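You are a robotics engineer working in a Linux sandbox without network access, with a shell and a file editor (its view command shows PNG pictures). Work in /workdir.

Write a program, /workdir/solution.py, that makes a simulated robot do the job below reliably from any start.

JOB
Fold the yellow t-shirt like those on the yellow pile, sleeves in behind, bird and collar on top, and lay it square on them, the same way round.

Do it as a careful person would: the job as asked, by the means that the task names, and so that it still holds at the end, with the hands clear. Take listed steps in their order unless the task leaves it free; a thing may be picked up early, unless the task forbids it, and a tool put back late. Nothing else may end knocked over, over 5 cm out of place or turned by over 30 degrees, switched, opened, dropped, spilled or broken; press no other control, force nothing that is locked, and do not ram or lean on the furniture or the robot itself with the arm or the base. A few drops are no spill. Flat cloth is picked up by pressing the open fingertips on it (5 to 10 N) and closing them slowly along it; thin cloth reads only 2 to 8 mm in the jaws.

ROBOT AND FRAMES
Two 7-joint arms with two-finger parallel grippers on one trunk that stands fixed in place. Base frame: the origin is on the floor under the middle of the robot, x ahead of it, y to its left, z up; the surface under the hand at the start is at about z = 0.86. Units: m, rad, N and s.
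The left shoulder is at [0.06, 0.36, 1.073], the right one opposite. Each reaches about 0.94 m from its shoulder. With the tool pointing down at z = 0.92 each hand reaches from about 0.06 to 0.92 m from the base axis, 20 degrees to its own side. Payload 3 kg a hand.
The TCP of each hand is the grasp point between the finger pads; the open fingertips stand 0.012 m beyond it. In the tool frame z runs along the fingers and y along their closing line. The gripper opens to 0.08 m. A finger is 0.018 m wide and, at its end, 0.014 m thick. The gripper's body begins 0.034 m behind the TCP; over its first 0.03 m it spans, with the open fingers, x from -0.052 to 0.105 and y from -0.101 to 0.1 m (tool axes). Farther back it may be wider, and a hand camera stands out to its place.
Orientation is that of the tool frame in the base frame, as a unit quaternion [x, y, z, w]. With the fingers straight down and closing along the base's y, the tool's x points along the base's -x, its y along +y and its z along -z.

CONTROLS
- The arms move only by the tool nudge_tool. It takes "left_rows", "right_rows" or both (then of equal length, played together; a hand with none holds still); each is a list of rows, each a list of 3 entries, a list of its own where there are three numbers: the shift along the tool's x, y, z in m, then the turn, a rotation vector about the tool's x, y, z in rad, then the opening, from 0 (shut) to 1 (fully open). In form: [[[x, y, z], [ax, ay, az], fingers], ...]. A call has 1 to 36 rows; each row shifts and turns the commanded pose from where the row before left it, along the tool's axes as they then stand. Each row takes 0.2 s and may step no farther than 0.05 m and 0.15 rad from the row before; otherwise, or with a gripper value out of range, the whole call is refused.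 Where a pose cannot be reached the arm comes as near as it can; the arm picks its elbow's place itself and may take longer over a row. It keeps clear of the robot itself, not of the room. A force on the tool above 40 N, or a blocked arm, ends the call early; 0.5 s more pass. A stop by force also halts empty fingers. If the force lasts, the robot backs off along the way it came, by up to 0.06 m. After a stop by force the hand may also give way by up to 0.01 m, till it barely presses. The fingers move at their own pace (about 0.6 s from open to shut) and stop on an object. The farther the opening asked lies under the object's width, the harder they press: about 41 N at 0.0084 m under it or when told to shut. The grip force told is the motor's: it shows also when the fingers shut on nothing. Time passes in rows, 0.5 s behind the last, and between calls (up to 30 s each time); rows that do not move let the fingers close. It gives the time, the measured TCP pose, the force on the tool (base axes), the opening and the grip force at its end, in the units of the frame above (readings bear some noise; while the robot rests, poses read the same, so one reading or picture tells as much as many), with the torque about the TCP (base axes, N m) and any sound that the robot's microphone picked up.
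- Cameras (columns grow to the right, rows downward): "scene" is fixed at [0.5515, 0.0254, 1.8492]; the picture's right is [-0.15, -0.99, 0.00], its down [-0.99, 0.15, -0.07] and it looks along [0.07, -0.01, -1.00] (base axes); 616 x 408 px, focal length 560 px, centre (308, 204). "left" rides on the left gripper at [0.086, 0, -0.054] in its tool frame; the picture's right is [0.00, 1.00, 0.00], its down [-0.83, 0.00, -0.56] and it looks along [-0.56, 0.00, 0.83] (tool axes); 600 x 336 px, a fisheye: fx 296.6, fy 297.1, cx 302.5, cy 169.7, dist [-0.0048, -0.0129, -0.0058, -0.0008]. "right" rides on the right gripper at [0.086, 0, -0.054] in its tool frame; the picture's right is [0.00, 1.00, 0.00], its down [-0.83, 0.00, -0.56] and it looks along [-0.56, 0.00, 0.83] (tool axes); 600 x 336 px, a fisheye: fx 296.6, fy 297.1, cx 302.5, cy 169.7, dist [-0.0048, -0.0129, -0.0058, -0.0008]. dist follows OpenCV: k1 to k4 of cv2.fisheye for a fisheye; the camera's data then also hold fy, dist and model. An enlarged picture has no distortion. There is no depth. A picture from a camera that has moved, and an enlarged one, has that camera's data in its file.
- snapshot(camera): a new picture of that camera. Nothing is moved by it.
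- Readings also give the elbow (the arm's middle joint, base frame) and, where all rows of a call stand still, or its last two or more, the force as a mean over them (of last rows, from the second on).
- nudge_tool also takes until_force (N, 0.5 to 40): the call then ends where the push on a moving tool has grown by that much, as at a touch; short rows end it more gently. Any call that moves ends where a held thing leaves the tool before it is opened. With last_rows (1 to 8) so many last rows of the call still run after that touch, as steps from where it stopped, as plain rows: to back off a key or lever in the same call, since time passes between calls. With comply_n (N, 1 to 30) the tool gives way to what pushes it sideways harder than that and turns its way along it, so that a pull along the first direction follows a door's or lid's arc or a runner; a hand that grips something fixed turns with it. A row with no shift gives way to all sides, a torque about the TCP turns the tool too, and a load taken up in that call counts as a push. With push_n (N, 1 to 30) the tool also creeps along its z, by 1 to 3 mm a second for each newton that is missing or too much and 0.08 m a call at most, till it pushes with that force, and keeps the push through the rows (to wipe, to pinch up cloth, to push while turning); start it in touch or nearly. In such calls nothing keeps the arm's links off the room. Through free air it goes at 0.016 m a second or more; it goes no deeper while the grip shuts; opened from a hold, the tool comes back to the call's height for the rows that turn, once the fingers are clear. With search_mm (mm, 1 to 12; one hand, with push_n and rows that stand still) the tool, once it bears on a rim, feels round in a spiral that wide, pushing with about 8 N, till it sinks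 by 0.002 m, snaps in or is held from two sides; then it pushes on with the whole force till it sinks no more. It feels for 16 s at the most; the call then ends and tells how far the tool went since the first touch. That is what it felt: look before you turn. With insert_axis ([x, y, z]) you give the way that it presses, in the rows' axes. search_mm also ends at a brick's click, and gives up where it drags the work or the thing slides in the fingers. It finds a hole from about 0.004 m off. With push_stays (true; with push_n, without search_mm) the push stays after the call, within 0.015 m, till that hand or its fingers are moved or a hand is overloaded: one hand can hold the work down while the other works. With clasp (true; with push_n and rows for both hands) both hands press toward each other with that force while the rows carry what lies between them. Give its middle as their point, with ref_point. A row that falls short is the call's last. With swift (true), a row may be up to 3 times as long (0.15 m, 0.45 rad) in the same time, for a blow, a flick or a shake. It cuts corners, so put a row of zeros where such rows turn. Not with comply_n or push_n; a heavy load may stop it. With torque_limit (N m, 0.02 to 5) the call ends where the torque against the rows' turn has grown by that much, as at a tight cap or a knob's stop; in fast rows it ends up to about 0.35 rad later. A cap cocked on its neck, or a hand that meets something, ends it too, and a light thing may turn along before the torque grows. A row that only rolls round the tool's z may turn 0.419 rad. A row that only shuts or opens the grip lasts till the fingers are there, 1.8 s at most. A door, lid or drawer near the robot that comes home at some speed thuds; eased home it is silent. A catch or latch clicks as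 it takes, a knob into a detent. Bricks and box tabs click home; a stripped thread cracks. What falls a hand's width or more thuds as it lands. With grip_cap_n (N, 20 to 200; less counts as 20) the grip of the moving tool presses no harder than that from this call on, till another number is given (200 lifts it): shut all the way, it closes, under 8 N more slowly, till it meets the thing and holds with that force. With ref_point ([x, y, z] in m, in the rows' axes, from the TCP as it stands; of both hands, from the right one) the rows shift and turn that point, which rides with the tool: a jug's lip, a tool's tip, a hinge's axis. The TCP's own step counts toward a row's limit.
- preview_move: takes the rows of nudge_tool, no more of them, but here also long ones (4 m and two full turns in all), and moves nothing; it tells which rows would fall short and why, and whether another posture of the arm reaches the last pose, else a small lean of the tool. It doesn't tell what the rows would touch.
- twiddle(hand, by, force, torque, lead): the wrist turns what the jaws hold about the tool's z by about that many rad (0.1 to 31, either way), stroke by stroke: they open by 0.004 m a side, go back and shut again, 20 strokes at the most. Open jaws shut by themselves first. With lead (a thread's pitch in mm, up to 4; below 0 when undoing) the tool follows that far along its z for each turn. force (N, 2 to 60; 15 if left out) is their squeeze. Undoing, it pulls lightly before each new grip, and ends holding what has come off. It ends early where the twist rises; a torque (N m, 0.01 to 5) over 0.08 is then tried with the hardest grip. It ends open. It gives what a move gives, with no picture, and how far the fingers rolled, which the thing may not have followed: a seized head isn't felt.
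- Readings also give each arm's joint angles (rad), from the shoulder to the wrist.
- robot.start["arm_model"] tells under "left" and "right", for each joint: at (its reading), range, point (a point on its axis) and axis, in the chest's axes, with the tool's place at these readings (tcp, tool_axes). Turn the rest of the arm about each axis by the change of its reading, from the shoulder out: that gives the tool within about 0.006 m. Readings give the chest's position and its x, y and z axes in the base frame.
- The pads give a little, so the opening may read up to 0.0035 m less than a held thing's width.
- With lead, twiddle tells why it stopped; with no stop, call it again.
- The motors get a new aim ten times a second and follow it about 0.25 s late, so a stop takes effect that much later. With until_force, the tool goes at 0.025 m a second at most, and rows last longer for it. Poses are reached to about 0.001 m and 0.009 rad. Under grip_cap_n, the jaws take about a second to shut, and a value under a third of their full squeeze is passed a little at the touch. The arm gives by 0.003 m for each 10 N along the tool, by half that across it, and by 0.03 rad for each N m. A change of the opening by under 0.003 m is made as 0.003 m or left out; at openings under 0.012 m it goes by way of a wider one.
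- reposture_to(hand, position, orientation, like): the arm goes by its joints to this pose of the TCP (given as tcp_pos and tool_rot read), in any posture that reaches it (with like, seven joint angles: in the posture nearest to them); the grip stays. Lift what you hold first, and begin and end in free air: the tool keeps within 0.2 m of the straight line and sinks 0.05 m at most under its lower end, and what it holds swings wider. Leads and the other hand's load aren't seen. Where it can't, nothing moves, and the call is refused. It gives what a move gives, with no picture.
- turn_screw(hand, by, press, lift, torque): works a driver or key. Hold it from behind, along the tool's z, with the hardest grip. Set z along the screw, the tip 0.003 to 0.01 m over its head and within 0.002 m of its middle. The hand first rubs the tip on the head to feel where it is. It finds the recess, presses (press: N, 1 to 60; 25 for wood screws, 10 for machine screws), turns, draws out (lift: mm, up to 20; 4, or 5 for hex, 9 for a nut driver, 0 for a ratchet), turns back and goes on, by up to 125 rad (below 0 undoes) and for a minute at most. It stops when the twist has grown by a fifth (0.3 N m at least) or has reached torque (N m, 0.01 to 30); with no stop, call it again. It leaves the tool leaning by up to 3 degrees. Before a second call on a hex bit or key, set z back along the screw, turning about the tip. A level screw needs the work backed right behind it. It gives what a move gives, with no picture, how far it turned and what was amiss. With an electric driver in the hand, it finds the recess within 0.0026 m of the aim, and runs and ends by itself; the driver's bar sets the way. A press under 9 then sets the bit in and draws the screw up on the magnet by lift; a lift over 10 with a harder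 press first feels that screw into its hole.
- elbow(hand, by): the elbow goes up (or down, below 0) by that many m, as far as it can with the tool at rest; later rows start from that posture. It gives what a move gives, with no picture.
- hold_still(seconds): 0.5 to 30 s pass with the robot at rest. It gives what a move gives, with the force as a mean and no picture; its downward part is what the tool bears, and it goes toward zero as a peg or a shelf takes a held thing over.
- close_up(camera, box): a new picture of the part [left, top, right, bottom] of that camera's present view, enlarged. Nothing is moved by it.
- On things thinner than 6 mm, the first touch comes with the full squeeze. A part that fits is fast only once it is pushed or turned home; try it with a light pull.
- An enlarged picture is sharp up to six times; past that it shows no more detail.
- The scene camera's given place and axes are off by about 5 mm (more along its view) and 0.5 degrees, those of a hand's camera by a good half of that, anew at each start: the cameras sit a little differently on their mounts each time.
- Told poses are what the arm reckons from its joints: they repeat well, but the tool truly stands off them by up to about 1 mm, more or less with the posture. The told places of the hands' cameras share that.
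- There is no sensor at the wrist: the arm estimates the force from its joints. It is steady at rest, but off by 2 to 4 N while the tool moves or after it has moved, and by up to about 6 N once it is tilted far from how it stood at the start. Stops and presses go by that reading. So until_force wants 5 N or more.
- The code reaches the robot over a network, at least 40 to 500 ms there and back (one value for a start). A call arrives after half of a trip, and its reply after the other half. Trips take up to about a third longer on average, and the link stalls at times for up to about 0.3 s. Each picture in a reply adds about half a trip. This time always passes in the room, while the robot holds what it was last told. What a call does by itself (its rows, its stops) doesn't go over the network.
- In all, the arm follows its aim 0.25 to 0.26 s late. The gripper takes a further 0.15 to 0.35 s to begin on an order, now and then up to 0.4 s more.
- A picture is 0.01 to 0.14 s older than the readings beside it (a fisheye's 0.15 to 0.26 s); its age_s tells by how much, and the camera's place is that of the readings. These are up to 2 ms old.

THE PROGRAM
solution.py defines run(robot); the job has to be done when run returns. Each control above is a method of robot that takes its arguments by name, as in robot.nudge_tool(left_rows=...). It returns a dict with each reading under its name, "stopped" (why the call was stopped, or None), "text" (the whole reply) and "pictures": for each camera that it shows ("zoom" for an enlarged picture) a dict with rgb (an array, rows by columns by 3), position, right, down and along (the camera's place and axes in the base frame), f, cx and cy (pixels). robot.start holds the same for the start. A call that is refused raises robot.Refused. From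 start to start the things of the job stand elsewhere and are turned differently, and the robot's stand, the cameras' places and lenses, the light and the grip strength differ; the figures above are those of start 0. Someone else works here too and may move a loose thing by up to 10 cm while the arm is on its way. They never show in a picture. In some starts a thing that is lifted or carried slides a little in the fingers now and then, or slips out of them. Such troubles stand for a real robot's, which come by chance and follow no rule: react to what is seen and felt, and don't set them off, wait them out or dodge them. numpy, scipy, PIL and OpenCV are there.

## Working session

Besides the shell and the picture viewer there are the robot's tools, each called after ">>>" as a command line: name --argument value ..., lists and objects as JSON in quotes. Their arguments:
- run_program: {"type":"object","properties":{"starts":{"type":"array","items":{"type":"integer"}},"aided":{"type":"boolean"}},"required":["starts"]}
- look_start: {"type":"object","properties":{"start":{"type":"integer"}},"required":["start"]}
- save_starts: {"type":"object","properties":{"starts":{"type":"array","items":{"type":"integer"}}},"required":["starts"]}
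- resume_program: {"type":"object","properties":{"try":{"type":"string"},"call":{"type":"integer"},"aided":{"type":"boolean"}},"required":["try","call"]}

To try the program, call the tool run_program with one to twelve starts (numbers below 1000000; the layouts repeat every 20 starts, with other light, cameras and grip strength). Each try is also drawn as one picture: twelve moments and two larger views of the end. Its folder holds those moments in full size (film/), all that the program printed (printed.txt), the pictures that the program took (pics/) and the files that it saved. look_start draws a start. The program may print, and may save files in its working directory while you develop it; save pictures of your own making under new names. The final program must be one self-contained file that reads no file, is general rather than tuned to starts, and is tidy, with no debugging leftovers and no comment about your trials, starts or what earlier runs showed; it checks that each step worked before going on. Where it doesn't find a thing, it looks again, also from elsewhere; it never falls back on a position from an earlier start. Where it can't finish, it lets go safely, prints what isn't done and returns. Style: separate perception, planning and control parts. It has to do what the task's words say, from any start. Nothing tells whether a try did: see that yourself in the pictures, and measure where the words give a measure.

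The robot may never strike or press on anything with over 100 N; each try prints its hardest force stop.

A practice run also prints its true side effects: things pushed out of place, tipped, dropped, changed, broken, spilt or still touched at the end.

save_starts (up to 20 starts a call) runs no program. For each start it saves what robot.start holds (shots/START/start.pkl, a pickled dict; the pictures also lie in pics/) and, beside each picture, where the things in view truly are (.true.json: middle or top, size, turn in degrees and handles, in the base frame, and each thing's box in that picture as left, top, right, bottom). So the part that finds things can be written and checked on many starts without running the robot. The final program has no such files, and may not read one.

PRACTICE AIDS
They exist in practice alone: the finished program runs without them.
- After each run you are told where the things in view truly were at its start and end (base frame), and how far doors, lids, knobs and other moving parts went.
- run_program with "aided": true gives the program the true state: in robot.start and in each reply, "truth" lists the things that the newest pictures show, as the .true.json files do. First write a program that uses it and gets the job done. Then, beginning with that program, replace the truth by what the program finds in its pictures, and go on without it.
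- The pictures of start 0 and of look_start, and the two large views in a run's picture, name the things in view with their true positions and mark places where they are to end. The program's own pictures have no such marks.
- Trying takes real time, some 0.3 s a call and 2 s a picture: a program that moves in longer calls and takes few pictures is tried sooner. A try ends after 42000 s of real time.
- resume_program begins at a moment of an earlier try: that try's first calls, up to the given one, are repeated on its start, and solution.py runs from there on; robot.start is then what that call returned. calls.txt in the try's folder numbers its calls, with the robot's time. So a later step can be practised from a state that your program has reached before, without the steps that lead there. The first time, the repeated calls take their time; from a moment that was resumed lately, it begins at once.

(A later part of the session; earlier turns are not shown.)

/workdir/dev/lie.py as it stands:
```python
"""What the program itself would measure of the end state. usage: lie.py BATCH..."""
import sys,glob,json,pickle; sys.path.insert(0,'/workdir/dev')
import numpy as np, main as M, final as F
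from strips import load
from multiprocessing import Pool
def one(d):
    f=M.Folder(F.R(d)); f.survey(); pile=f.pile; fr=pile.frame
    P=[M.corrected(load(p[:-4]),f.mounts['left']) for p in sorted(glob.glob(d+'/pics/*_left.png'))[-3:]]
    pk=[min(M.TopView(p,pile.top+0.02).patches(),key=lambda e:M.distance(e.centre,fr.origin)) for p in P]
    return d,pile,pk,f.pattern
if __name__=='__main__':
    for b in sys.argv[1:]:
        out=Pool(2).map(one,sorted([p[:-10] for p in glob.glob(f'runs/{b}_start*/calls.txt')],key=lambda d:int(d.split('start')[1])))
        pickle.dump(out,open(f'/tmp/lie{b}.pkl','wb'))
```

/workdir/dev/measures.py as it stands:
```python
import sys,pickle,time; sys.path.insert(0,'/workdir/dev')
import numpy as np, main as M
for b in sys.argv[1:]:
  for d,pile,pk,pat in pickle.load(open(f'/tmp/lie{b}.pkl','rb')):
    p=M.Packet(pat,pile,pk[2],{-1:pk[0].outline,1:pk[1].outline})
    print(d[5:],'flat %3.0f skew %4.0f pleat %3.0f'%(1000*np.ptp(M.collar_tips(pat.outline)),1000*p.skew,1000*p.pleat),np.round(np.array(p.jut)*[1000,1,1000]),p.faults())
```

View /tmp/a.png

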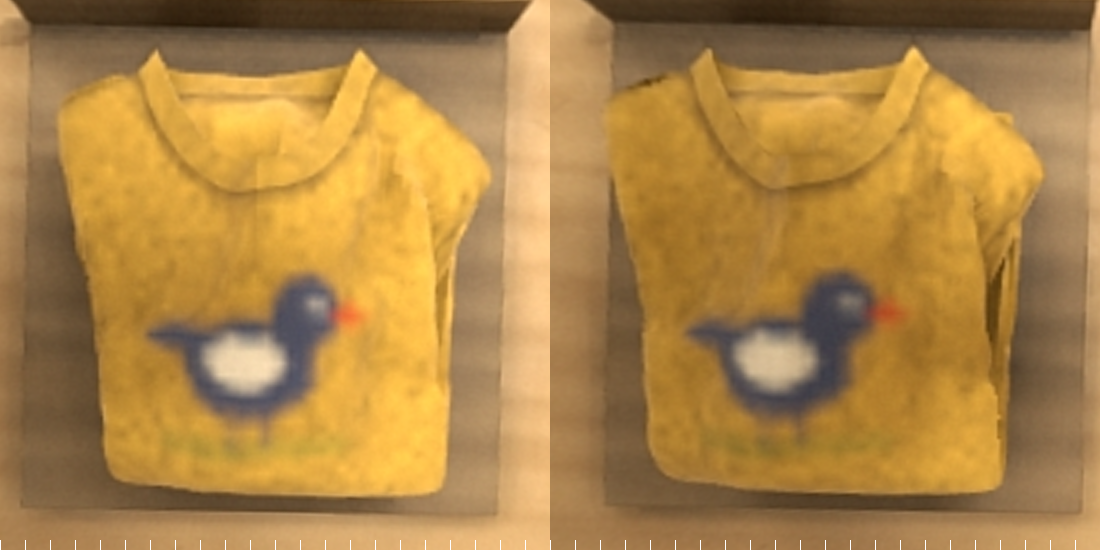

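>>> run_program --starts '[365,368,370,371,373,374,377,379,382,387,389,398]'

```text
start 365: the program ran to its end; ended at 228 s after 136 calls; force stops 0; side effects: none; picture: runs/048_start365/film.png
truly, at the start (base frame, m): yellow t-shirt middle [0.642, -0.18, 0.862], its own corners (two of the hem, then the upper outer ends) [[0.456, -0.051, 0.862], [0.465, -0.32, 0.865], [0.737, -0.386, 0.863], [0.723, 0.032, 0.863]], the middle of its top edge [0.803, -0.174, 0.862], 100% lying open; folded yellow t-shirt middle [0.582, 0.248, 0.898], turned -69.0 degrees; folded yellow t-shirt middle [0.589, 0.26, 0.878], turned -72.0 degrees; shirt pile board middle [0.59, 0.256, 0.881], turned -71.0 degrees; airbrush colour cup middle [0.88, 0.01, 0.876], turned 90.0 degrees; airbrush colour cup middle [0.88, 0.07, 0.876], turned 90.0 degrees; ultrasonic run key middle [0.971, -0.042, 0.89], slid to -0.0 (shut 0.0, open 0.004)
truly, at the end (base frame, m): yellow t-shirt middle [0.573, 0.247, 0.92], its own corners (two of the hem, then the upper outer ends) [[0.636, 0.286, 0.925], [0.662, 0.243, 0.915], [0.612, 0.272, 0.929], [0.626, 0.244, 0.917]], the middle of its top edge [0.655, 0.278, 0.92], 29% lying open; folded yellow t-shirt middle [0.582, 0.248, 0.898], turned -69.0 degrees; folded yellow t-shirt middle [0.589, 0.26, 0.878], turned -72.0 degrees; shirt pile board middle [0.59, 0.256, 0.881], turned -71.0 degrees; separated paint bottle middle [0.88, 0.25, 0.908], turned 90.0 degrees; separated paint bottle middle [0.88, 0.18, 0.908], turned 90.0 degrees; blunt pencil middle [0.851, 0.35, 0.864], turned -84.0 degrees; blunt pencil middle [0.851, 0.39, 0.864], turned -87.0 degrees; blunt pencil middle [0.851, 0.43, 0.864], turned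 -90.0 degrees; airbrush colour cup middle [0.88, 0.07, 0.876], turned 90.0 degrees; airbrush colour cup middle [0.88, 0.01, 0.876], turned 90.0 degrees
truly, parts that move: ultrasonic run key slides from 0 (shut) to 4 (open) mm: -0 at the start, -0 to -0 on the way, -0 at the end; paint shaker switch turns from 0 (shut) to 36 (open) degrees: -0 at the start, -0 to -0 on the way, -0 at the end; paint shaker cup turns from 0 (shut) to 360 (open) degrees: -0 at the start, -0 to -0 on the way, -0 at the end; painting bench top left drawer slides from 0 (shut) to 601 (open) mm: 0 at the start, 0 to 0 on the way, 0 at the end; painting bench bottom left drawer slides from 0 (shut) to 601 (open) mm: 0 at the start, 0 to 0 on the way, 0 at the end; painting bench top far left drawer slides from 0 (shut) to 601 (open) mm: 0 at the start, 0 to 0 on the way, 0 at the end; painting bench bottom far left drawer slides from 0 (shut) to 601 (open) mm: 0 at the start, 0 to 0 on the way, 0 at the end
Done: the shirt lies folded on the pile.

start 368: the program ran to its end; ended at 262 s after 136 calls; force stops 0; side effects: none; picture: runs/048_start368/film.png
truly, at the start (base frame, m): yellow t-shirt middle [0.635, -0.179, 0.862], its own corners (two of the hem, then the upper outer ends) [[0.793, -0.342, 0.862], [0.837, -0.076, 0.865], [0.583, 0.041, 0.863], [0.514, -0.371, 0.863]], the middle of its top edge [0.476, -0.153, 0.862], 100% lying open; folded yellow t-shirt middle [0.598, 0.319, 0.898], turned -80.0 degrees; folded yellow t-shirt middle [0.607, 0.33, 0.878], turned -83.0 degrees; shirt pile board middle [0.608, 0.326, 0.881], turned -81.0 degrees
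truly, at the end (base frame, m): yellow t-shirt middle [0.588, 0.315, 0.921], its own corners (two of the hem, then the upper outer ends) [[0.661, 0.372, 0.916], [0.675, 0.281, 0.916], [0.633, 0.337, 0.913], [0.636, 0.286, 0.93]], the middle of its top edge [0.674, 0.322, 0.916], 28% lying open; folded yellow t-shirt middle [0.598, 0.32, 0.898], turned -80.0 degrees; folded yellow t-shirt middle [0.607, 0.33, 0.878], turned -83.0 degrees; shirt pile board middle [0.608, 0.326, 0.881], turned -81.0 degrees; separated paint bottle middle [0.88, 0.25, 0.908], turned 90.0 degrees; blunt pencil middle [0.851, 0.35, 0.864], turned -84.0 degrees; blunt pencil middle [0.851, 0.39, 0.864], turned -87.0 degrees; blunt pencil middle [0.851, 0.43, 0.864], turned -90.0 degrees; separated paint bottle middle [0.88, 0.18, 0.908], turned 90.0 degrees; airbrush colour cup middle [0.88, 0.07, 0.876], turned 90.0 degrees
truly, parts that move: paint shaker switch turns from 0 (shut) to 36 (open) degrees: -0 at the start, -0 to -0 on the way, -0 at the end; ultrasonic run key slides from 0 (shut) to 4 (open) mm: -0 at the start, -0 to -0 on the way, -0 at the end; paint shaker cup turns from 0 (shut) to 360 (open) degrees: -0 at the start, -0 to -0 on the way, -0 at the end; shavings drawer slides from 0 (shut) to 78 (open) mm: 0 at the start, 0 to 0 on the way, 0 at the end
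Done: the shirt lies folded on the pile.

start 370: the program ran to its end; ended at 266 s after 135 calls; force stops 0; side effects: none; picture: runs/048_start370/film.png
truly, at the start (base frame, m): yellow t-shirt middle [0.642, -0.18, 0.862], its own corners (two of the hem, then the upper outer ends) [[0.47, -0.032, 0.862], [0.451, -0.301, 0.865], [0.714, -0.395, 0.863], [0.745, 0.022, 0.863]], the middle of its top edge [0.803, -0.192, 0.862], 100% lying open; folded yellow t-shirt middle [0.552, 0.231, 0.898], turned -89.0 degrees; folded yellow t-shirt middle [0.56, 0.233, 0.878], turned -92.0 degrees; shirt pile board middle [0.563, 0.236, 0.881], turned -91.0 degrees; separated paint bottle middle [0.88, 0.25, 0.908], turned 90.0 degrees; blunt pencil middle [0.851, 0.35, 0.864], turned -84.0 degrees; separated paint bottle middle [0.88, 0.18, 0.908], turned 90.0 degrees; blunt pencil middle [0.851, 0.39, 0.864], turned -87.0 degrees; blunt pencil middle [0.851, 0.43, 0.864], turned -90.0 degrees
truly, at the end (base frame, m): yellow t-shirt middle [0.543, 0.231, 0.921], its own corners (two of the hem, then the upper outer ends) [[0.626, 0.247, 0.917], [0.628, 0.214, 0.925], [0.567, 0.269, 0.921], [0.585, 0.231, 0.919]], the middle of its top edge [0.631, 0.225, 0.921], 27% lying open; folded yellow t-shirt middle [0.553, 0.231, 0.898], turned -89.0 degrees; folded yellow t-shirt middle [0.561, 0.234, 0.878], turned -91.0 degrees; shirt pile board middle [0.564, 0.236, 0.881], turned -90.0 degrees; separated paint bottle middle [0.88, 0.25, 0.908], turned 90.0 degrees; separated paint bottle middle [0.88, 0.18, 0.908], turned 90.0 degrees; blunt pencil middle [0.851, 0.35, 0.864], turned -84.0 degrees; blunt pencil middle [0.851, 0.39, 0.864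], turned -87.0 degrees; airbrush colour cup middle [0.88, 0.07, 0.876], turned 90.0 degrees; blunt pencil middle [0.851, 0.43, 0.864], turned -90.0 degrees; airbrush colour cup middle [0.88, 0.01, 0.876], turned 90.0 degrees
truly, parts that move: ultrasonic run key slides from 0 (shut) to 4 (open) mm: -0 at the start, -0 to -0 on the way, -0 at the end; paint shaker cup turns from 0 (shut) to 360 (open) degrees: -0 at the start, -0 to -0 on the way, -0 at the end; paint shaker switch turns from 0 (shut) to 36 (open) degrees: -0 at the start, -0 to -0 on the way, -0 at the end; painting bench top far left drawer slides from 0 (shut) to 601 (open) mm: 0 at the start, 0 to 0 on the way, 0 at the end; painting bench bottom far left drawer slides from 0 (shut) to 601 (open) mm: 0 at the start, 0 to 0 on the way, 0 at the end
Done: the shirt lies folded on the pile.

start 371: the program ran to its end; ended at 257 s after 134 calls; force stops 0; side effects: none; picture: runs/048_start371/film.png
truly, at the start (base frame, m): yellow t-shirt middle [0.635, -0.18, 0.862], its own corners (two of the hem, then the upper outer ends) [[0.815, -0.317, 0.862], [0.819, -0.048, 0.865], [0.551, 0.031, 0.863], [0.544, -0.387, 0.863]], the middle of its top edge [0.474, -0.177, 0.862], 100% lying open; folded yellow t-shirt middle [0.546, 0.288, 0.898], turned -80.0 degrees; folded yellow t-shirt middle [0.555, 0.298, 0.878], turned -83.0 degrees; shirt pile board middle [0.556, 0.294, 0.881], turned -81.0 degrees; separated paint bottle middle [0.88, 0.25, 0.908], turned 90.0 degrees; blunt pencil middle [0.851, 0.35, 0.864], turned -84.0 degrees; blunt pencil middle [0.851, 0.39, 0.864], turned -87.0 degrees; airbrush colour cup middle [0.88, 0.01, 0.876], turned 90.0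 degrees; separated paint bottle middle [0.88, 0.18, 0.908], turned 90.0 degrees; blunt pencil middle [0.851, 0.43, 0.864], turned -90.0 degrees; airbrush colour cup middle [0.88, 0.07, 0.876], turned 90.0 degrees; ultrasonic run key middle [0.971, -0.042, 0.89], slid to -0.0 (shut 0.0, open 0.004)
truly, at the end (base frame, m): yellow t-shirt middle [0.537, 0.291, 0.922], its own corners (two of the hem, then the upper outer ends) [[0.611, 0.324, 0.918], [0.618, 0.282, 0.925], [0.578, 0.3, 0.921], [0.597, 0.268, 0.929]], the middle of its top edge [0.624, 0.296, 0.922], 27% lying open; folded yellow t-shirt middle [0.547, 0.288, 0.898], turned -80.0 degrees; folded yellow t-shirt middle [0.555, 0.298, 0.878], turned -83.0 degrees; shirt pile board middle [0.556, 0.294, 0.881], turned -81.0 degrees; separated paint bottle middle [0.88, 0.25, 0.908], turned 90.0 degrees; blunt pencil middle [0.851, 0.35, 0.864], turned -84.0 degrees; separated paint bottle middle [0.88, 0.18, 0.908], turned 90.0 degrees; blunt pencil middle [0.851, 0.39, 0.864], turned -87.0 degrees; blunt pencil middle [0.851, 0.43, 0.864], turned -90.0 degrees; airbrush colour cup middle [0.88, 0.07, 0.876], turned 90.0 degrees
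truly, parts that move: ultrasonic run key slides from 0 (shut) to 4 (open) mm: -0 at the start, -0 to -0 on the way, -0 at the end; painting bench top left drawer slides from 0 (shut) to 601 (open) mm: 0 at the start, 0 to 0 on the way, 0 at the end; paint shaker switch turns from 0 (shut) to 36 (open) degrees: -0 at the start, -0 to -0 on the way, -0 at the end; paint shaker cup turns from 0 (shut) to 360 (open) degrees: -0 at the start, -0 to -0 on the way, -0 at the end; painting bench top far left drawer slides from 0 (shut) to 601 (open) mm: 0 at the start, 0 to 0 on the way, 0 at the end; painting bench bottom far left drawer slides from 0 (shut) to 601 (open) mm: 0 at the start, 0 to 0 on the way, 0 at the end
Done: the shirt lies folded on the pile.

start 373: the program ran to its end; ended at 238 s after 135 calls; force stops 0; side effects: none; picture: runs/048_start373/film.png
truly, at the start (base frame, m): yellow t-shirt middle [0.635, -0.18, 0.862], its own corners (two of the hem, then the upper outer ends) [[0.824, -0.305, 0.862], [0.81, -0.037, 0.865], [0.537, 0.025, 0.863], [0.558, -0.393, 0.863]], the middle of its top edge [0.474, -0.188, 0.862], 100% lying open; folded yellow t-shirt middle [0.607, 0.281, 0.898], turned -86.0 degrees; folded yellow t-shirt middle [0.617, 0.286, 0.878], turned -89.0 degrees; shirt pile board middle [0.617, 0.286, 0.881], turned -87.0 degrees; separated paint bottle middle [0.88, 0.25, 0.908], turned 90.0 degrees; blunt pencil middle [0.851, 0.35, 0.864], turned -84.0 degrees; separated paint bottle middle [0.88, 0.18, 0.908], turned 90.0 degrees; blunt pencil middle [0.851, 0.39, 0.864], turned -87.0 degrees; airbrush colour cup middle [0.88, 0.01, 0.876], turned 90.0 degrees; blunt pencil middle [0.851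, 0.43, 0.864], turned -90.0 degrees
truly, at the end (base frame, m): yellow t-shirt middle [0.599, 0.281, 0.92], its own corners (two of the hem, then the upper outer ends) [[0.682, 0.313, 0.922], [0.686, 0.254, 0.916], [0.645, 0.299, 0.917], [0.636, 0.252, 0.922]], the middle of its top edge [0.683, 0.284, 0.916], 27% lying open; folded yellow t-shirt middle [0.607, 0.281, 0.898], turned -86.0 degrees; folded yellow t-shirt middle [0.617, 0.286, 0.878], turned -89.0 degrees; shirt pile board middle [0.617, 0.286, 0.881], turned -87.0 degrees; separated paint bottle middle [0.88, 0.25, 0.908], turned 90.0 degrees; separated paint bottle middle [0.88, 0.18, 0.908], turned 90.0 degrees; blunt pencil middle [0.851, 0.35, 0.864], turned -84.0 degrees; blunt pencil middle [0.851, 0.39, 0.864], turned -87.0 degrees; blunt pencil middle [0.851, 0.43, 0.864], turned -90.0 degrees; airbrush colour cup middle [0.88, 0.07, 0.876], turned 90.0 degrees; airbrush colour cup middle [0.88, 0.01, 0.876], turned 90.0 degrees
truly, parts that move: paint shaker switch turns from 0 (shut) to 36 (open) degrees: -0 at the start, -0 to -0 on the way, -0 at the end; ultrasonic run key slides from 0 (shut) to 4 (open) mm: -0 at the start, -0 to -0 on the way, -0 at the end; paint shaker cup turns from 0 (shut) to 360 (open) degrees: -0 at the start, -0 to -0 on the way, -0 at the end; shavings drawer slides from 0 (shut) to 78 (open) mm: 0 at the start, 0 to 0 on the way, 0 at the end
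Done: the shirt lies folded on the pile.

start 374: the program ran to its end; ended at 258 s after 134 calls; force stops 0; side effects: none; picture: runs/048_start374/film.png
truly, at the start (base frame, m): yellow t-shirt middle [0.635, -0.18, 0.862], its own corners (two of the hem, then the upper outer ends) [[0.809, -0.325, 0.862], [0.825, -0.057, 0.865], [0.56, 0.034, 0.863], [0.535, -0.383, 0.863]], the middle of its top edge [0.474, -0.17, 0.862], 100% lying open; folded yellow t-shirt middle [0.582, 0.301, 0.898], turned -99.0 degrees; folded yellow t-shirt middle [0.59, 0.296, 0.878], turned -102.0 degrees; shirt pile board middle [0.593, 0.305, 0.881], turned -100.0 degrees
truly, at the end (base frame, m): yellow t-shirt middle [0.574, 0.299, 0.921], its own corners (two of the hem, then the upper outer ends) [[0.654, 0.324, 0.915], [0.641, 0.227, 0.913], [0.622, 0.308, 0.916], [0.603, 0.276, 0.93]], the middle of its top edge [0.663, 0.289, 0.91], 28% lying open; folded yellow t-shirt middle [0.582, 0.301, 0.898], turned -99.0 degrees; folded yellow t-shirt middle [0.59, 0.296, 0.878], turned -102.0 degrees; shirt pile board middle [0.593, 0.305, 0.881], turned -100.0 degrees; separated paint bottle middle [0.88, 0.25, 0.908], turned 90.0 degrees; blunt pencil middle [0.851, 0.35, 0.864], turned -84.0 degrees; blunt pencil middle [0.851, 0.39, 0.864], turned -87.0 degrees; separated paint bottle middle [0.88, 0.18, 0.908], turned 90.0 degrees; blunt pencil middle [0.851, 0.43, 0.864], turned -90.0 degrees; airbrush colour cup middle [0.88, 0.07, 0.876], turned 90.0 degrees
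truly, parts that move: paint shaker switch turns from 0 (shut) to 36 (open) degrees: -0 at the start, -0 to -0 on the way, -0 at the end; ultrasonic run key slides from 0 (shut) to 4 (open) mm: -0 at the start, -0 to -0 on the way, -0 at the end; paint shaker cup turns from 0 (shut) to 360 (open) degrees: -0 at the start, -0 to -0 on the way, -0 at the end; painting bench top far left drawer slides from 0 (shut) to 601 (open) mm: 0 at the start, 0 to 0 on the way, 0 at the end; shavings drawer slides from 0 (shut) to 78 (open) mm: 0 at the start, 0 to 0 on the way, 0 at the end; painting bench bottom far left drawer slides from 0 (shut) to 601 (open) mm: 0 at the start, 0 to 0 on the way, 0 at the end
Done: the shirt lies folded on the pile.

start 377: the program ran to its end; ended at 231 s after 135 calls; force stops 0; side effects: none; picture: runs/048_start377/film.png
truly, at the start (base frame, m): yellow t-shirt middle [0.635, -0.18, 0.862], its own corners (two of the hem, then the upper outer ends) [[0.839, -0.279, 0.862], [0.789, -0.015, 0.865], [0.51, 0.009, 0.863], [0.587, -0.402, 0.863]], the middle of its top edge [0.477, -0.21, 0.862], 100% lying open; folded yellow t-shirt middle [0.596, 0.294, 0.898], turned -82.0 degrees; folded yellow t-shirt middle [0.606, 0.303, 0.878], turned -84.0 degrees; shirt pile board middle [0.606, 0.3, 0.881], turned -83.0 degrees
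truly, at the end (base frame, m): yellow t-shirt middle [0.585, 0.292, 0.92], its own corners (two of the hem, then the upper outer ends) [[0.667, 0.322, 0.916], [0.665, 0.25, 0.916], [0.623, 0.29, 0.914], [0.625, 0.273, 0.917]], the middle of its top edge [0.67, 0.309, 0.913], 29% lying open; folded yellow t-shirt middle [0.597, 0.294, 0.898], turned -82.0 degrees; folded yellow t-shirt middle [0.606, 0.303, 0.878], turned -84.0 degrees; shirt pile board middle [0.606, 0.3, 0.881], turned -83.0 degrees; separated paint bottle middle [0.88, 0.25, 0.908], turned 90.0 degrees; blunt pencil middle [0.851, 0.35, 0.864], turned -84.0 degrees; separated paint bottle middle [0.88, 0.18, 0.908], turned 90.0 degrees; blunt pencil middle [0.851, 0.39, 0.864], turned -87.0 degrees; blunt pencil middle [0.851, 0.43, 0.864], turned -90.0 degrees; airbrush colour cup middle [0.88, 0.07, 0.876], turned 90.0 degrees; airbrush colour cup middle [0.88, 0.01, 0.876], turned 90.0 degrees
truly, parts that move: paint shaker switch turns from 0 (shut) to 36 (open) degrees: -0 at the start, -0 to -0 on the way, -0 at the end; ultrasonic run key slides from 0 (shut) to 4 (open) mm: -0 at the start, -0 to -0 on the way, -0 at the end; paint shaker cup turns from 0 (shut) to 360 (open) degrees: -0 at the start, -0 to -0 on the way, -0 at the end; painting bench top left drawer slides from 0 (shut) to 601 (open) mm: 0 at the start, 0 to 0 on the way, 0 at the end; painting bench top far left drawer slides from 0 (shut) to 601 (open) mm: 0 at the start, 0 to 0 on the way, 0 at the end; painting bench bottom far left drawer slides from 0 (shut) to 601 (open) mm: 0 at the start, 0 to 0 on the way, 0 at the end; shavings drawer slides from 0 (shut) to 78 (open) mm: 0 at the start, 0 to 0 on the way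, 0 at the end
Done: the shirt lies folded on the pile.

start 379: the program ran to its end; ended at 253 s after 135 calls; force stops 0; side effects: none; picture: runs/048_start379/film.png
truly, at the start (base frame, m): yellow t-shirt middle [0.642, -0.179, 0.862], its own corners (two of the hem, then the upper outer ends) [[0.45, -0.06, 0.862], [0.472, -0.328, 0.865], [0.747, -0.381, 0.863], [0.713, 0.036, 0.863]], the middle of its top edge [0.803, -0.166, 0.862], 100% lying open; folded yellow t-shirt middle [0.581, 0.275, 0.898], turned -87.0 degrees; folded yellow t-shirt middle [0.59, 0.28, 0.878], turned -90.0 degrees; shirt pile board middle [0.591, 0.281, 0.881], turned -88.0 degrees; separated paint bottle middle [0.88, 0.25, 0.908], turned 90.0 degrees; blunt pencil middle [0.851, 0.35, 0.864], turned -84.0 degrees; separated paint bottle middle [0.88, 0.18, 0.908], turned 90.0 degrees
truly, at the end (base frame, m): yellow t-shirt middle [0.571, 0.273, 0.92], its own corners (two of the hem, then the upper outer ends) [[0.652, 0.315, 0.913], [0.65, 0.246, 0.921], [0.62, 0.288, 0.919], [0.613, 0.239, 0.92]], the middle of its top edge [0.66, 0.277, 0.916], 28% lying open; folded yellow t-shirt middle [0.581, 0.275, 0.898], turned -87.0 degrees; folded yellow t-shirt middle [0.59, 0.28, 0.878], turned -90.0 degrees; shirt pile board middle [0.591, 0.281, 0.881], turned -88.0 degrees; separated paint bottle middle [0.88, 0.25, 0.908], turned 90.0 degrees; separated paint bottle middle [0.88, 0.18, 0.908], turned 90.0 degrees; blunt pencil middle [0.851, 0.35, 0.864], turned -84.0 degrees; blunt pencil middle [0.851, 0.39, 0.864], turned -87.0 degrees; blunt pencil middle [0.851, 0.43, 0.864], turned -90.0 degrees; airbrush colour cup middle [0.88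, 0.07, 0.876], turned 90.0 degrees; airbrush colour cup middle [0.88, 0.01, 0.876], turned 90.0 degrees
truly, parts that move: paint shaker switch turns from 0 (shut) to 36 (open) degrees: -0 at the start, -0 to -0 on the way, -0 at the end; ultrasonic run key slides from 0 (shut) to 4 (open) mm: -0 at the start, -0 to -0 on the way, -0 at the end; painting bench top left drawer slides from 0 (shut) to 601 (open) mm: 0 at the start, 0 to 0 on the way, 0 at the end; painting bench bottom left drawer slides from 0 (shut) to 601 (open) mm: 0 at the start, 0 to 0 on the way, 0 at the end; painting bench top far left drawer slides from 0 (shut) to 601 (open) mm: 0 at the start, 0 to 0 on the way, 0 at the end; painting bench bottom far left drawer slides from 0 (shut) to 601 (open) mm: 0 at the start, 0 to 0 on the way, 0 at the end; paint shaker cup turns from 0 (shut) to 360 (open) degrees: -0 at the start, -0 to -0 on the way, -0 at the end; shavings drawer slides from 0 (shut) to 78 (open) mm: 0 at the start, 0 to 0 on the way, 0 at the end
Done: the shirt lies folded on the pile.

start 382: the program ran to its end; ended at 245 s after 135 calls; force stops 0; side effects: none; picture: runs/048_start382/film.png
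truly, at the start (base frame, m): yellow t-shirt middle [0.642, -0.18, 0.862], its own corners (two of the hem, then the upper outer ends) [[0.462, -0.042, 0.862], [0.458, -0.312, 0.865], [0.727, -0.391, 0.863], [0.733, 0.028, 0.863]], the middle of its top edge [0.803, -0.183, 0.862], 100% lying open; folded yellow t-shirt middle [0.588, 0.3, 0.898], turned -66.0 degrees; folded yellow t-shirt middle [0.593, 0.312, 0.878], turned -69.0 degrees; shirt pile board middle [0.595, 0.308, 0.881], turned -67.0 degrees; separated paint bottle middle [0.88, 0.25, 0.908], turned 90.0 degrees
truly, at the end (base frame, m): yellow t-shirt middle [0.582, 0.295, 0.922], its own corners (two of the hem, then the upper outer ends) [[0.646, 0.325, 0.924], [0.659, 0.312, 0.92], [0.607, 0.324, 0.929], [0.634, 0.288, 0.919]], the middle of its top edge [0.666, 0.325, 0.92], 27% lying open; folded yellow t-shirt middle [0.588, 0.3, 0.898], turned -66.0 degrees; folded yellow t-shirt middle [0.593, 0.312, 0.878], turned -69.0 degrees; shirt pile board middle [0.595, 0.308, 0.881], turned -67.0 degrees; separated paint bottle middle [0.88, 0.25, 0.908], turned 90.0 degrees; blunt pencil middle [0.851, 0.35, 0.864], turned -84.0 degrees; blunt pencil middle [0.851, 0.39, 0.864], turned -87.0 degrees; separated paint bottle middle [0.88, 0.18, 0.908], turned 90.0 degrees; blunt pencil middle [0.851, 0.43, 0.864], turned -90.0 degrees; airbrush colour cup middle [0.88, 0.07, 0.876], turned 90.0 degrees
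truly, parts that move: paint shaker switch turns from 0 (shut) to 36 (open) degrees: -0 at the start, -0 to -0 on the way, -0 at the end; ultrasonic run key slides from 0 (shut) to 4 (open) mm: -0 at the start, -0 to -0 on the way, -0 at the end; paint shaker cup turns from 0 (shut) to 360 (open) degrees: -0 at the start, -0 to -0 on the way, -0 at the end; painting bench top left drawer slides from 0 (shut) to 601 (open) mm: 0 at the start, 0 to 0 on the way, 0 at the end; painting bench bottom left drawer slides from 0 (shut) to 601 (open) mm: 0 at the start, 0 to 0 on the way, 0 at the end; painting bench top far left drawer slides from 0 (shut) to 601 (open) mm: 0 at the start, 0 to 0 on the way, 0 at the end; shavings drawer slides from 0 (shut) to 78 (open) mm: 0 at the start, 0 to 0 on the way, 0 at the end; painting bench bottom far left drawer slides from 0 (shut) to 601 (open) mm: 0 at the start, 0 to 0 on the way, 0 at the end
Done: the shirt lies folded on the pile.

start 387: the program ran to its end; ended at 280 s after 134 calls; force stops 0; side effects: none; picture: runs/048_start387/film.png
truly, at the start (base frame, m): yellow t-shirt middle [0.642, -0.181, 0.862], its own corners (two of the hem, then the upper outer ends) [[0.482, -0.02, 0.862], [0.442, -0.287, 0.865], [0.698, -0.4, 0.863], [0.76, 0.013, 0.863]], the middle of its top edge [0.801, -0.204, 0.862], 100% lying open; folded yellow t-shirt middle [0.583, 0.246, 0.898], turned -73.0 degrees; folded yellow t-shirt middle [0.591, 0.258, 0.878], turned -76.0 degrees; shirt pile board middle [0.592, 0.254, 0.881], turned -75.0 degrees; separated paint bottle middle [0.88, 0.25, 0.908], turned 90.0 degrees; blunt pencil middle [0.851, 0.35, 0.864], turned -84.0 degrees; separated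 paint bottle middle [0.88, 0.18, 0.908], turned 90.0 degrees; blunt pencil middle [0.851, 0.39, 0.864], turned -87.0 degrees; blunt pencil middle [0.851, 0.43, 0.864], turned -90.0 degrees
truly, at the end (base frame, m): yellow t-shirt middle [0.573, 0.242, 0.922], its own corners (two of the hem, then the upper outer ends) [[0.639, 0.281, 0.921], [0.65, 0.23, 0.917], [0.62, 0.265, 0.929], [0.616, 0.23, 0.924]], the middle of its top edge [0.656, 0.261, 0.91], 28% lying open; folded yellow t-shirt middle [0.593, 0.248, 0.898], turned -73.0 degrees; folded yellow t-shirt middle [0.597, 0.259, 0.878], turned -76.0 degrees; shirt pile board middle [0.592, 0.254, 0.881], turned -75.0 degrees; separated paint bottle middle [0.88, 0.25, 0.908], turned 90.0 degrees; separated paint bottle middle [0.88, 0.18, 0.908], turned 90.0 degrees; blunt pencil middle [0.851, 0.35, 0.864], turned -84.0 degrees; blunt pencil middle [0.851, 0.39, 0.864], turned -87.0 degrees; blunt pencil middle [0.851, 0.43, 0.864], turned -90.0 degrees; airbrush colour cup middle [0.88, 0.07, 0.876], turned 90.0 degrees; airbrush colour cup middle [0.88, 0.01, 0.876], turned 90.0 degrees; paint shaker switch middle [0.988, 0.174, 0.886], turned to -0.0 degrees (shut 0.0, open 36.0)
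truly, parts that move: paint shaker switch turns from 0 (shut) to 36 (open) degrees: -0 at the start, -0 to -0 on the way, -0 at the end; ultrasonic run key slides from 0 (shut) to 4 (open) mm: -0 at the start, -0 to -0 on the way, -0 at the end; paint shaker cup turns from 0 (shut) to 360 (open) degrees: -0 at the start, -0 to -0 on the way, -0 at the end; painting bench top far left drawer slides from 0 (shut) to 601 (open) mm: 0 at the start, 0 to 0 on the way, 0 at the end; painting bench bottom far left drawer slides from 0 (shut) to 601 (open) mm: 0 at the start, 0 to 0 on the way, 0 at the end
Done: the shirt lies folded on the pile.

start 389: the program ran to its end; ended at 301 s after 169 calls; force stops 0; side effects: none; picture: runs/048_start389/film.png
truly, at the start (base frame, m): yellow t-shirt middle [0.642, -0.18, 0.862], its own corners (two of the hem, then the upper outer ends) [[0.481, -0.021, 0.862], [0.443, -0.287, 0.865], [0.699, -0.4, 0.863], [0.759, 0.014, 0.863]], the middle of its top edge [0.802, -0.203, 0.862], 100% lying open; folded yellow t-shirt middle [0.563, 0.301, 0.898], turned -89.0 degrees; folded yellow t-shirt middle [0.571, 0.304, 0.878], turned -91.0 degrees; shirt pile board middle [0.573, 0.306, 0.881], turned -90.0 degrees; separated paint bottle middle [0.88, 0.25, 0.908], turned 90.0 degrees; blunt pencil middle [0.851, 0.35, 0.864], turned -84.0 degrees; separated paint bottle middle [0.88, 0.18, 0.908], turned 90.0 degrees; blunt pencil middle [0.851, 0.39, 0.864], turned -87.0 degrees; blunt pencil middle [0.851, 0.43, 0.864], turned -90.0 degrees
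truly, at the end (base frame, m): yellow t-shirt middle [0.557, 0.305, 0.92], its own corners (two of the hem, then the upper outer ends) [[0.633, 0.374, 0.916], [0.634, 0.288, 0.921], [0.591, 0.332, 0.919], [0.598, 0.266, 0.92]], the middle of its top edge [0.645, 0.293, 0.913], 28% lying open; folded yellow t-shirt middle [0.563, 0.305, 0.898], turned -89.0 degrees; folded yellow t-shirt middle [0.571, 0.308, 0.878], turned -91.0 degrees; shirt pile board middle [0.573, 0.306, 0.881], turned -90.0 degrees; separated paint bottle middle [0.88, 0.25, 0.908], turned 90.0 degrees; blunt pencil middle [0.851, 0.35, 0.864], turned -84.0 degrees; blunt pencil middle [0.851, 0.39, 0.864], turned -87.0 degrees; separated paint bottle middle [0.88, 0.18, 0.908], turned 90.0 degrees; blunt pencil middle [0.851, 0.43, 0.864], turned -90.0 degrees; airbrush colour cup middle [0.88, 0.07, 0.876], turned 90.0 degrees
truly, parts that move: ultrasonic run key slides from 0 (shut) to 4 (open) mm: -0 at the start, -0 to -0 on the way, -0 at the end; paint shaker switch turns from 0 (shut) to 36 (open) degrees: -0 at the start, -0 to -0 on the way, -0 at the end; paint shaker cup turns from 0 (shut) to 360 (open) degrees: -0 at the start, -0 to -0 on the way, -0 at the end; painting bench top far left drawer slides from 0 (shut) to 601 (open) mm: 0 at the start, 0 to 0 on the way, 0 at the end; shavings drawer slides from 0 (shut) to 78 (open) mm: 0 at the start, 0 to 0 on the way, 0 at the end; painting bench bottom far left drawer slides from 0 (shut) to 601 (open) mm: 0 at the start, 0 to 0 on the way, 0 at the end
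Done: the shirt lies folded on the pile.

start 398: the program ran to its end; ended at 225 s after 137 calls; force stops 0; side effects: none; picture: runs/048_start398/film.png
truly, at the start (base frame, m): yellow t-shirt middle [0.635, -0.179, 0.862], its own corners (two of the hem, then the upper outer ends) [[0.804, -0.33, 0.862], [0.829, -0.062, 0.865], [0.567, 0.037, 0.863], [0.528, -0.38, 0.863]], the middle of its top edge [0.475, -0.165, 0.862], 100% lying open; folded yellow t-shirt middle [0.577, 0.3, 0.898], turned -76.0 degrees; folded yellow t-shirt middle [0.585, 0.312, 0.878], turned -78.0 degrees; shirt pile board middle [0.586, 0.308, 0.881], turned -77.0 degrees; separated paint bottle middle [0.88, 0.25, 0.908], turned 90.0 degrees; blunt pencil middle [0.851, 0.35, 0.864], turned -84.0 degrees; separated paint bottle middle [0.88, 0.18, 0.908], turned 90.0 degrees; blunt pencil middle [0.851, 0.39, 0.864], turned -87.0 degrees; blunt pencil middle [0.851, 0.43, 0.864], turned -90.0 degrees; airbrush colour cup middle [0.88, 0.01, 0.876], turned 90.0 degrees
truly, at the end (base frame, m): yellow t-shirt middle [0.566, 0.296, 0.921], its own corners (two of the hem, then the upper outer ends) [[0.634, 0.332, 0.915], [0.644, 0.297, 0.926], [0.609, 0.316, 0.916], [0.616, 0.268, 0.927]], the middle of its top edge [0.655, 0.309, 0.919], 28% lying open; folded yellow t-shirt middle [0.577, 0.301, 0.898], turned -76.0 degrees; folded yellow t-shirt middle [0.585, 0.312, 0.878], turned -78.0 degrees; shirt pile board middle [0.586, 0.308, 0.881], turned -77.0 degrees; separated paint bottle middle [0.88, 0.25, 0.908], turned 90.0 degrees; blunt pencil middle [0.851, 0.35, 0.864], turned -84.0 degrees; blunt pencil middle [0.851, 0.39, 0.864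], turned -87.0 degrees; separated paint bottle middle [0.88, 0.18, 0.908], turned 90.0 degrees; blunt pencil middle [0.851, 0.43, 0.864], turned -90.0 degrees; airbrush colour cup middle [0.88, 0.07, 0.876], turned 90.0 degrees
truly, parts that move: ultrasonic run key slides from 0 (shut) to 4 (open) mm: -0 at the start, -0 to -0 on the way, -0 at the end; paint shaker switch turns from 0 (shut) to 36 (open) degrees: -0 at the start, -0 to -0 on the way, -0 at the end; paint shaker cup turns from 0 (shut) to 360 (open) degrees: -0 at the start, -0 to -0 on the way, -0 at the end; painting bench top far left drawer slides from 0 (shut) to 601 (open) mm: 0 at the start, 0 to 0 on the way, 0 at the end; shavings drawer slides from 0 (shut) to 78 (open) mm: 0 at the start, 0 to 0 on the way, 0 at the end; painting bench bottom far left drawer slides from 0 (shut) to 601 (open) mm: 0 at the start, 0 to 0 on the way, 0 at the end
Done: the shirt lies folded on the pile.
```

```bash
cd /workdir; cmp solution.py dev/main.py && cmp solution.py runs/048_start365/solution.py && echo same; python dev/final.py 048 | grep -v 'len wid'; cp /tmp/m.png /tmp/ends048.png; python dev/lie.py 048; python dev/measures.py 048
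```

```text
same
start365 pile 172x159 looks 3 strip [139, 151, 150] | size 179x174 turn -2° over pile (collar,fold,left,right) [-4  2 10  9] beyond own 9 bird [-32   4] 
start368 pile 171x158 looks 3 strip [141, 144, 141] | size 173x167 turn -2° over pile (collar,fold,left,right) [-5  2  3 10] beyond own 8 bird [-33  -9] 
start370 pile 172x158 looks 3 strip [145, 140, 136] | size 180x148 turn 0° over pile (collar,fold,left,right) [ 0  2  1 -3] beyond own 3 bird [-32  -7] 
start371 pile 172x159 looks 3 strip [145, 139, 135] | size 179x153 turn 1° over pile (collar,fold,left,right) [-5  4  4 -2] beyond own 5 bird [-31   0] 
start373 pile 173x158 looks 3 strip [148, 145, 143] | size 178x164 turn -3° over pile (collar,fold,left,right) [-1  3  4  6] beyond own 8 bird [-35   0] 
start374 pile 172x157 looks 3 strip [140, 147, 143] | size 178x168 turn -2° over pile (collar,fold,left,right) [ 1 -3  1  9] beyond own 9 bird [-28  -2] 
start377 pile 172x158 looks 3 strip [149, 150, 148] | size 179x166 turn -3° over pile (collar,fold,left,right) [-3  7  5  7] beyond own 5 bird [-33   5] 
start379 pile 172x157 looks 3 strip [143, 144, 141] | size 186x167 turn -2° over pile (collar,fold,left,right) [2 4 4 8] beyond own 9 bird [-32  -2] 
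start382 pile 172x160 looks 3 strip [142, 139, 139] | size 181x155 turn -4° over pile (collar,fold,left,right) [0 0 3 4] beyond own 5 bird [-29  -2] 
start387 pile 171x158 looks 3 strip [143, 145, 140] | size 177x164 turn -5° over pile (collar,fold,left,right) [-4  2  2 12] beyond own 7 bird [-29   1] 
start389 pile 172x157 looks 3 strip [142, 139, 135] | size 176x167 turn 1° over pile (collar,fold,left,right) [ 1 -3 10  1] beyond own 9 bird [-26  -2] 
start398 pile 172x159 looks 3 strip [147, 146, 145] | size 178x161 turn -5° over pile (collar,fold,left,right) [-4  6  4  9] beyond own 5 bird [-32  -3] 
048_start365 flat  92 skew    2 pleat   2 [13.  1. 42.] []
048_start368 flat  92 skew  -11 pleat   7 [13. -1. 37.] []
048_start370 flat  92 skew   -3 pleat   9 [4. 1. 1.] []
048_start371 flat  94 skew   -4 pleat  16 [ 7.  1. 21.] []
048_start373 flat  91 skew   -4 pleat   2 [ 9. -1. 38.] []
048_start374 flat  92 skew    2 pleat   7 [11. -1. 53.] []
048_start377 flat  92 skew    4 pleat   5 [10. -1. 44.] []
048_start379 flat  93 skew   -4 pleat   5 [13. -1. 54.] []
048_start382 flat  94 skew  -11 pleat   6 [ 6. -1. 57.] []
048_start387 flat  92 skew    5 pleat  16 [15. -1. 41.] []
048_start389 flat  93 skew  -10 pleat   8 [12.  1. 49.] []
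048_start398 flat  94 skew  -11 pleat  14 [11. -1. 42.] []
```

View /tmp/ends048.png

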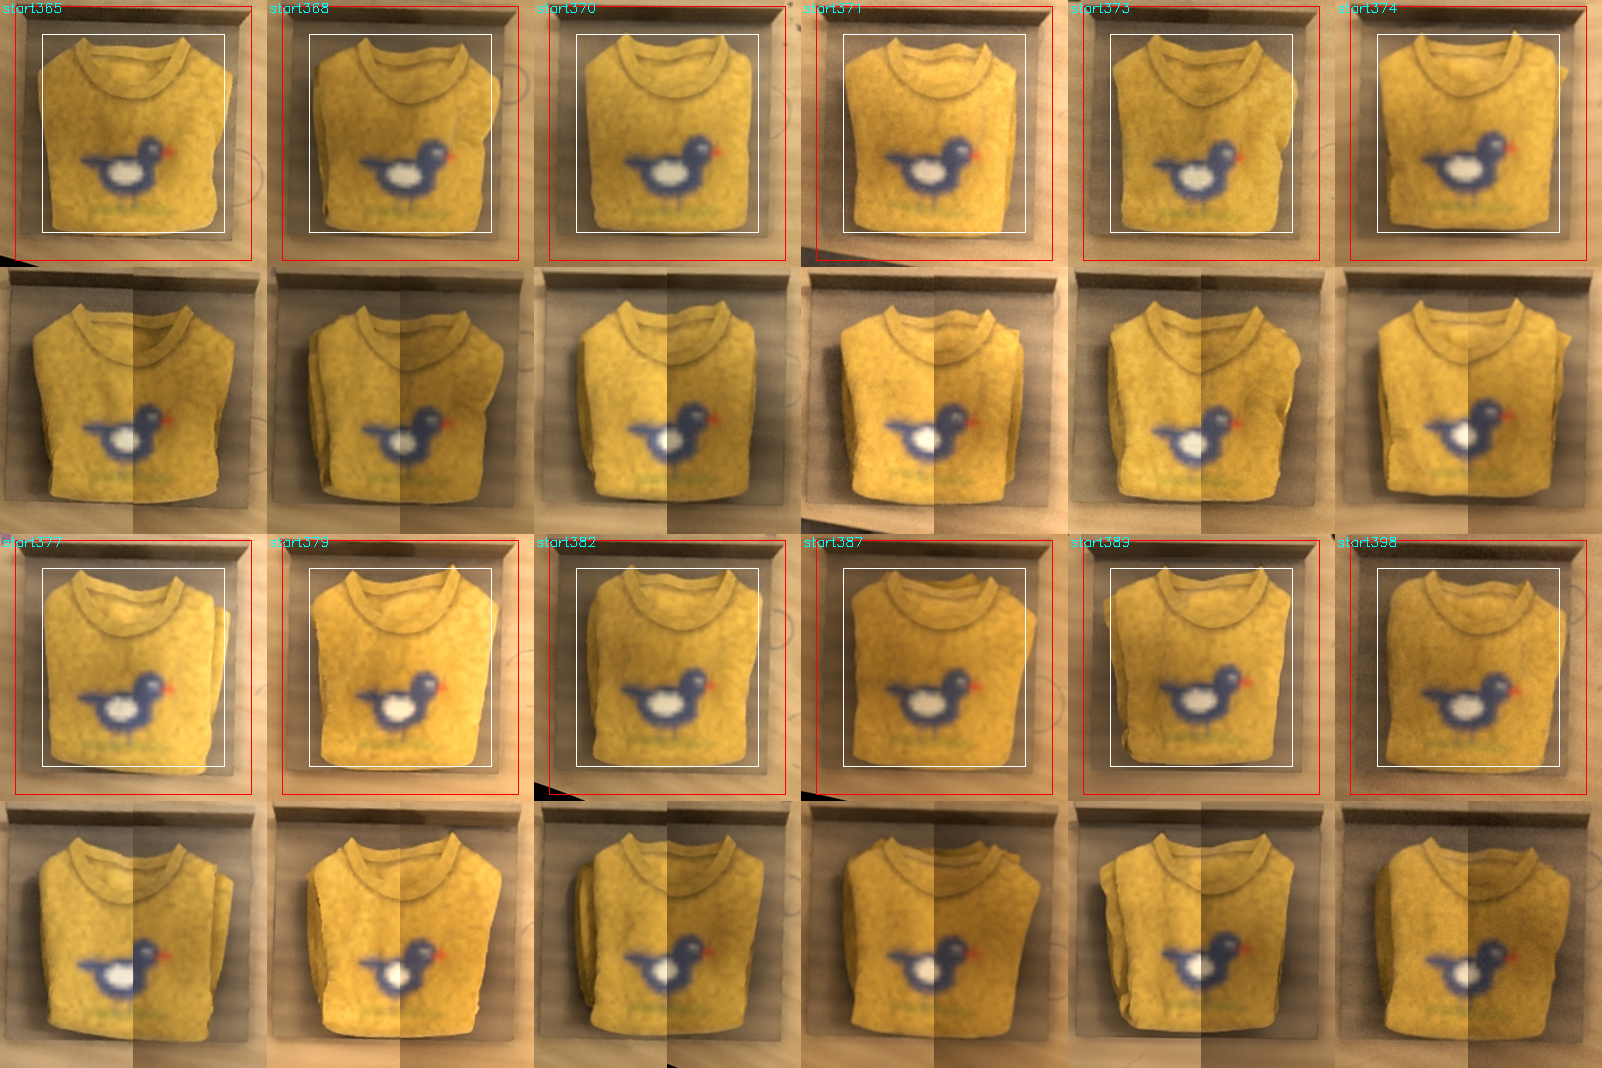

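```bash
cd /workdir && cmp solution.py dev/main.py && cmp solution.py dev/main_v12.py && echo "identical to tested build" && python -m py_compile solution.py && wc -l solution.py && grep -nE "open\(|pickle|np\.load|imread|imwrite|truth|\.save\(|TODO|debug|start [0-9]|trial" solution.py; ls -d */ | head -30
```

```text
identical to tested build
1081 solution.py
__pycache__/
dev/
pics/
runs/
shots/
start0/
```

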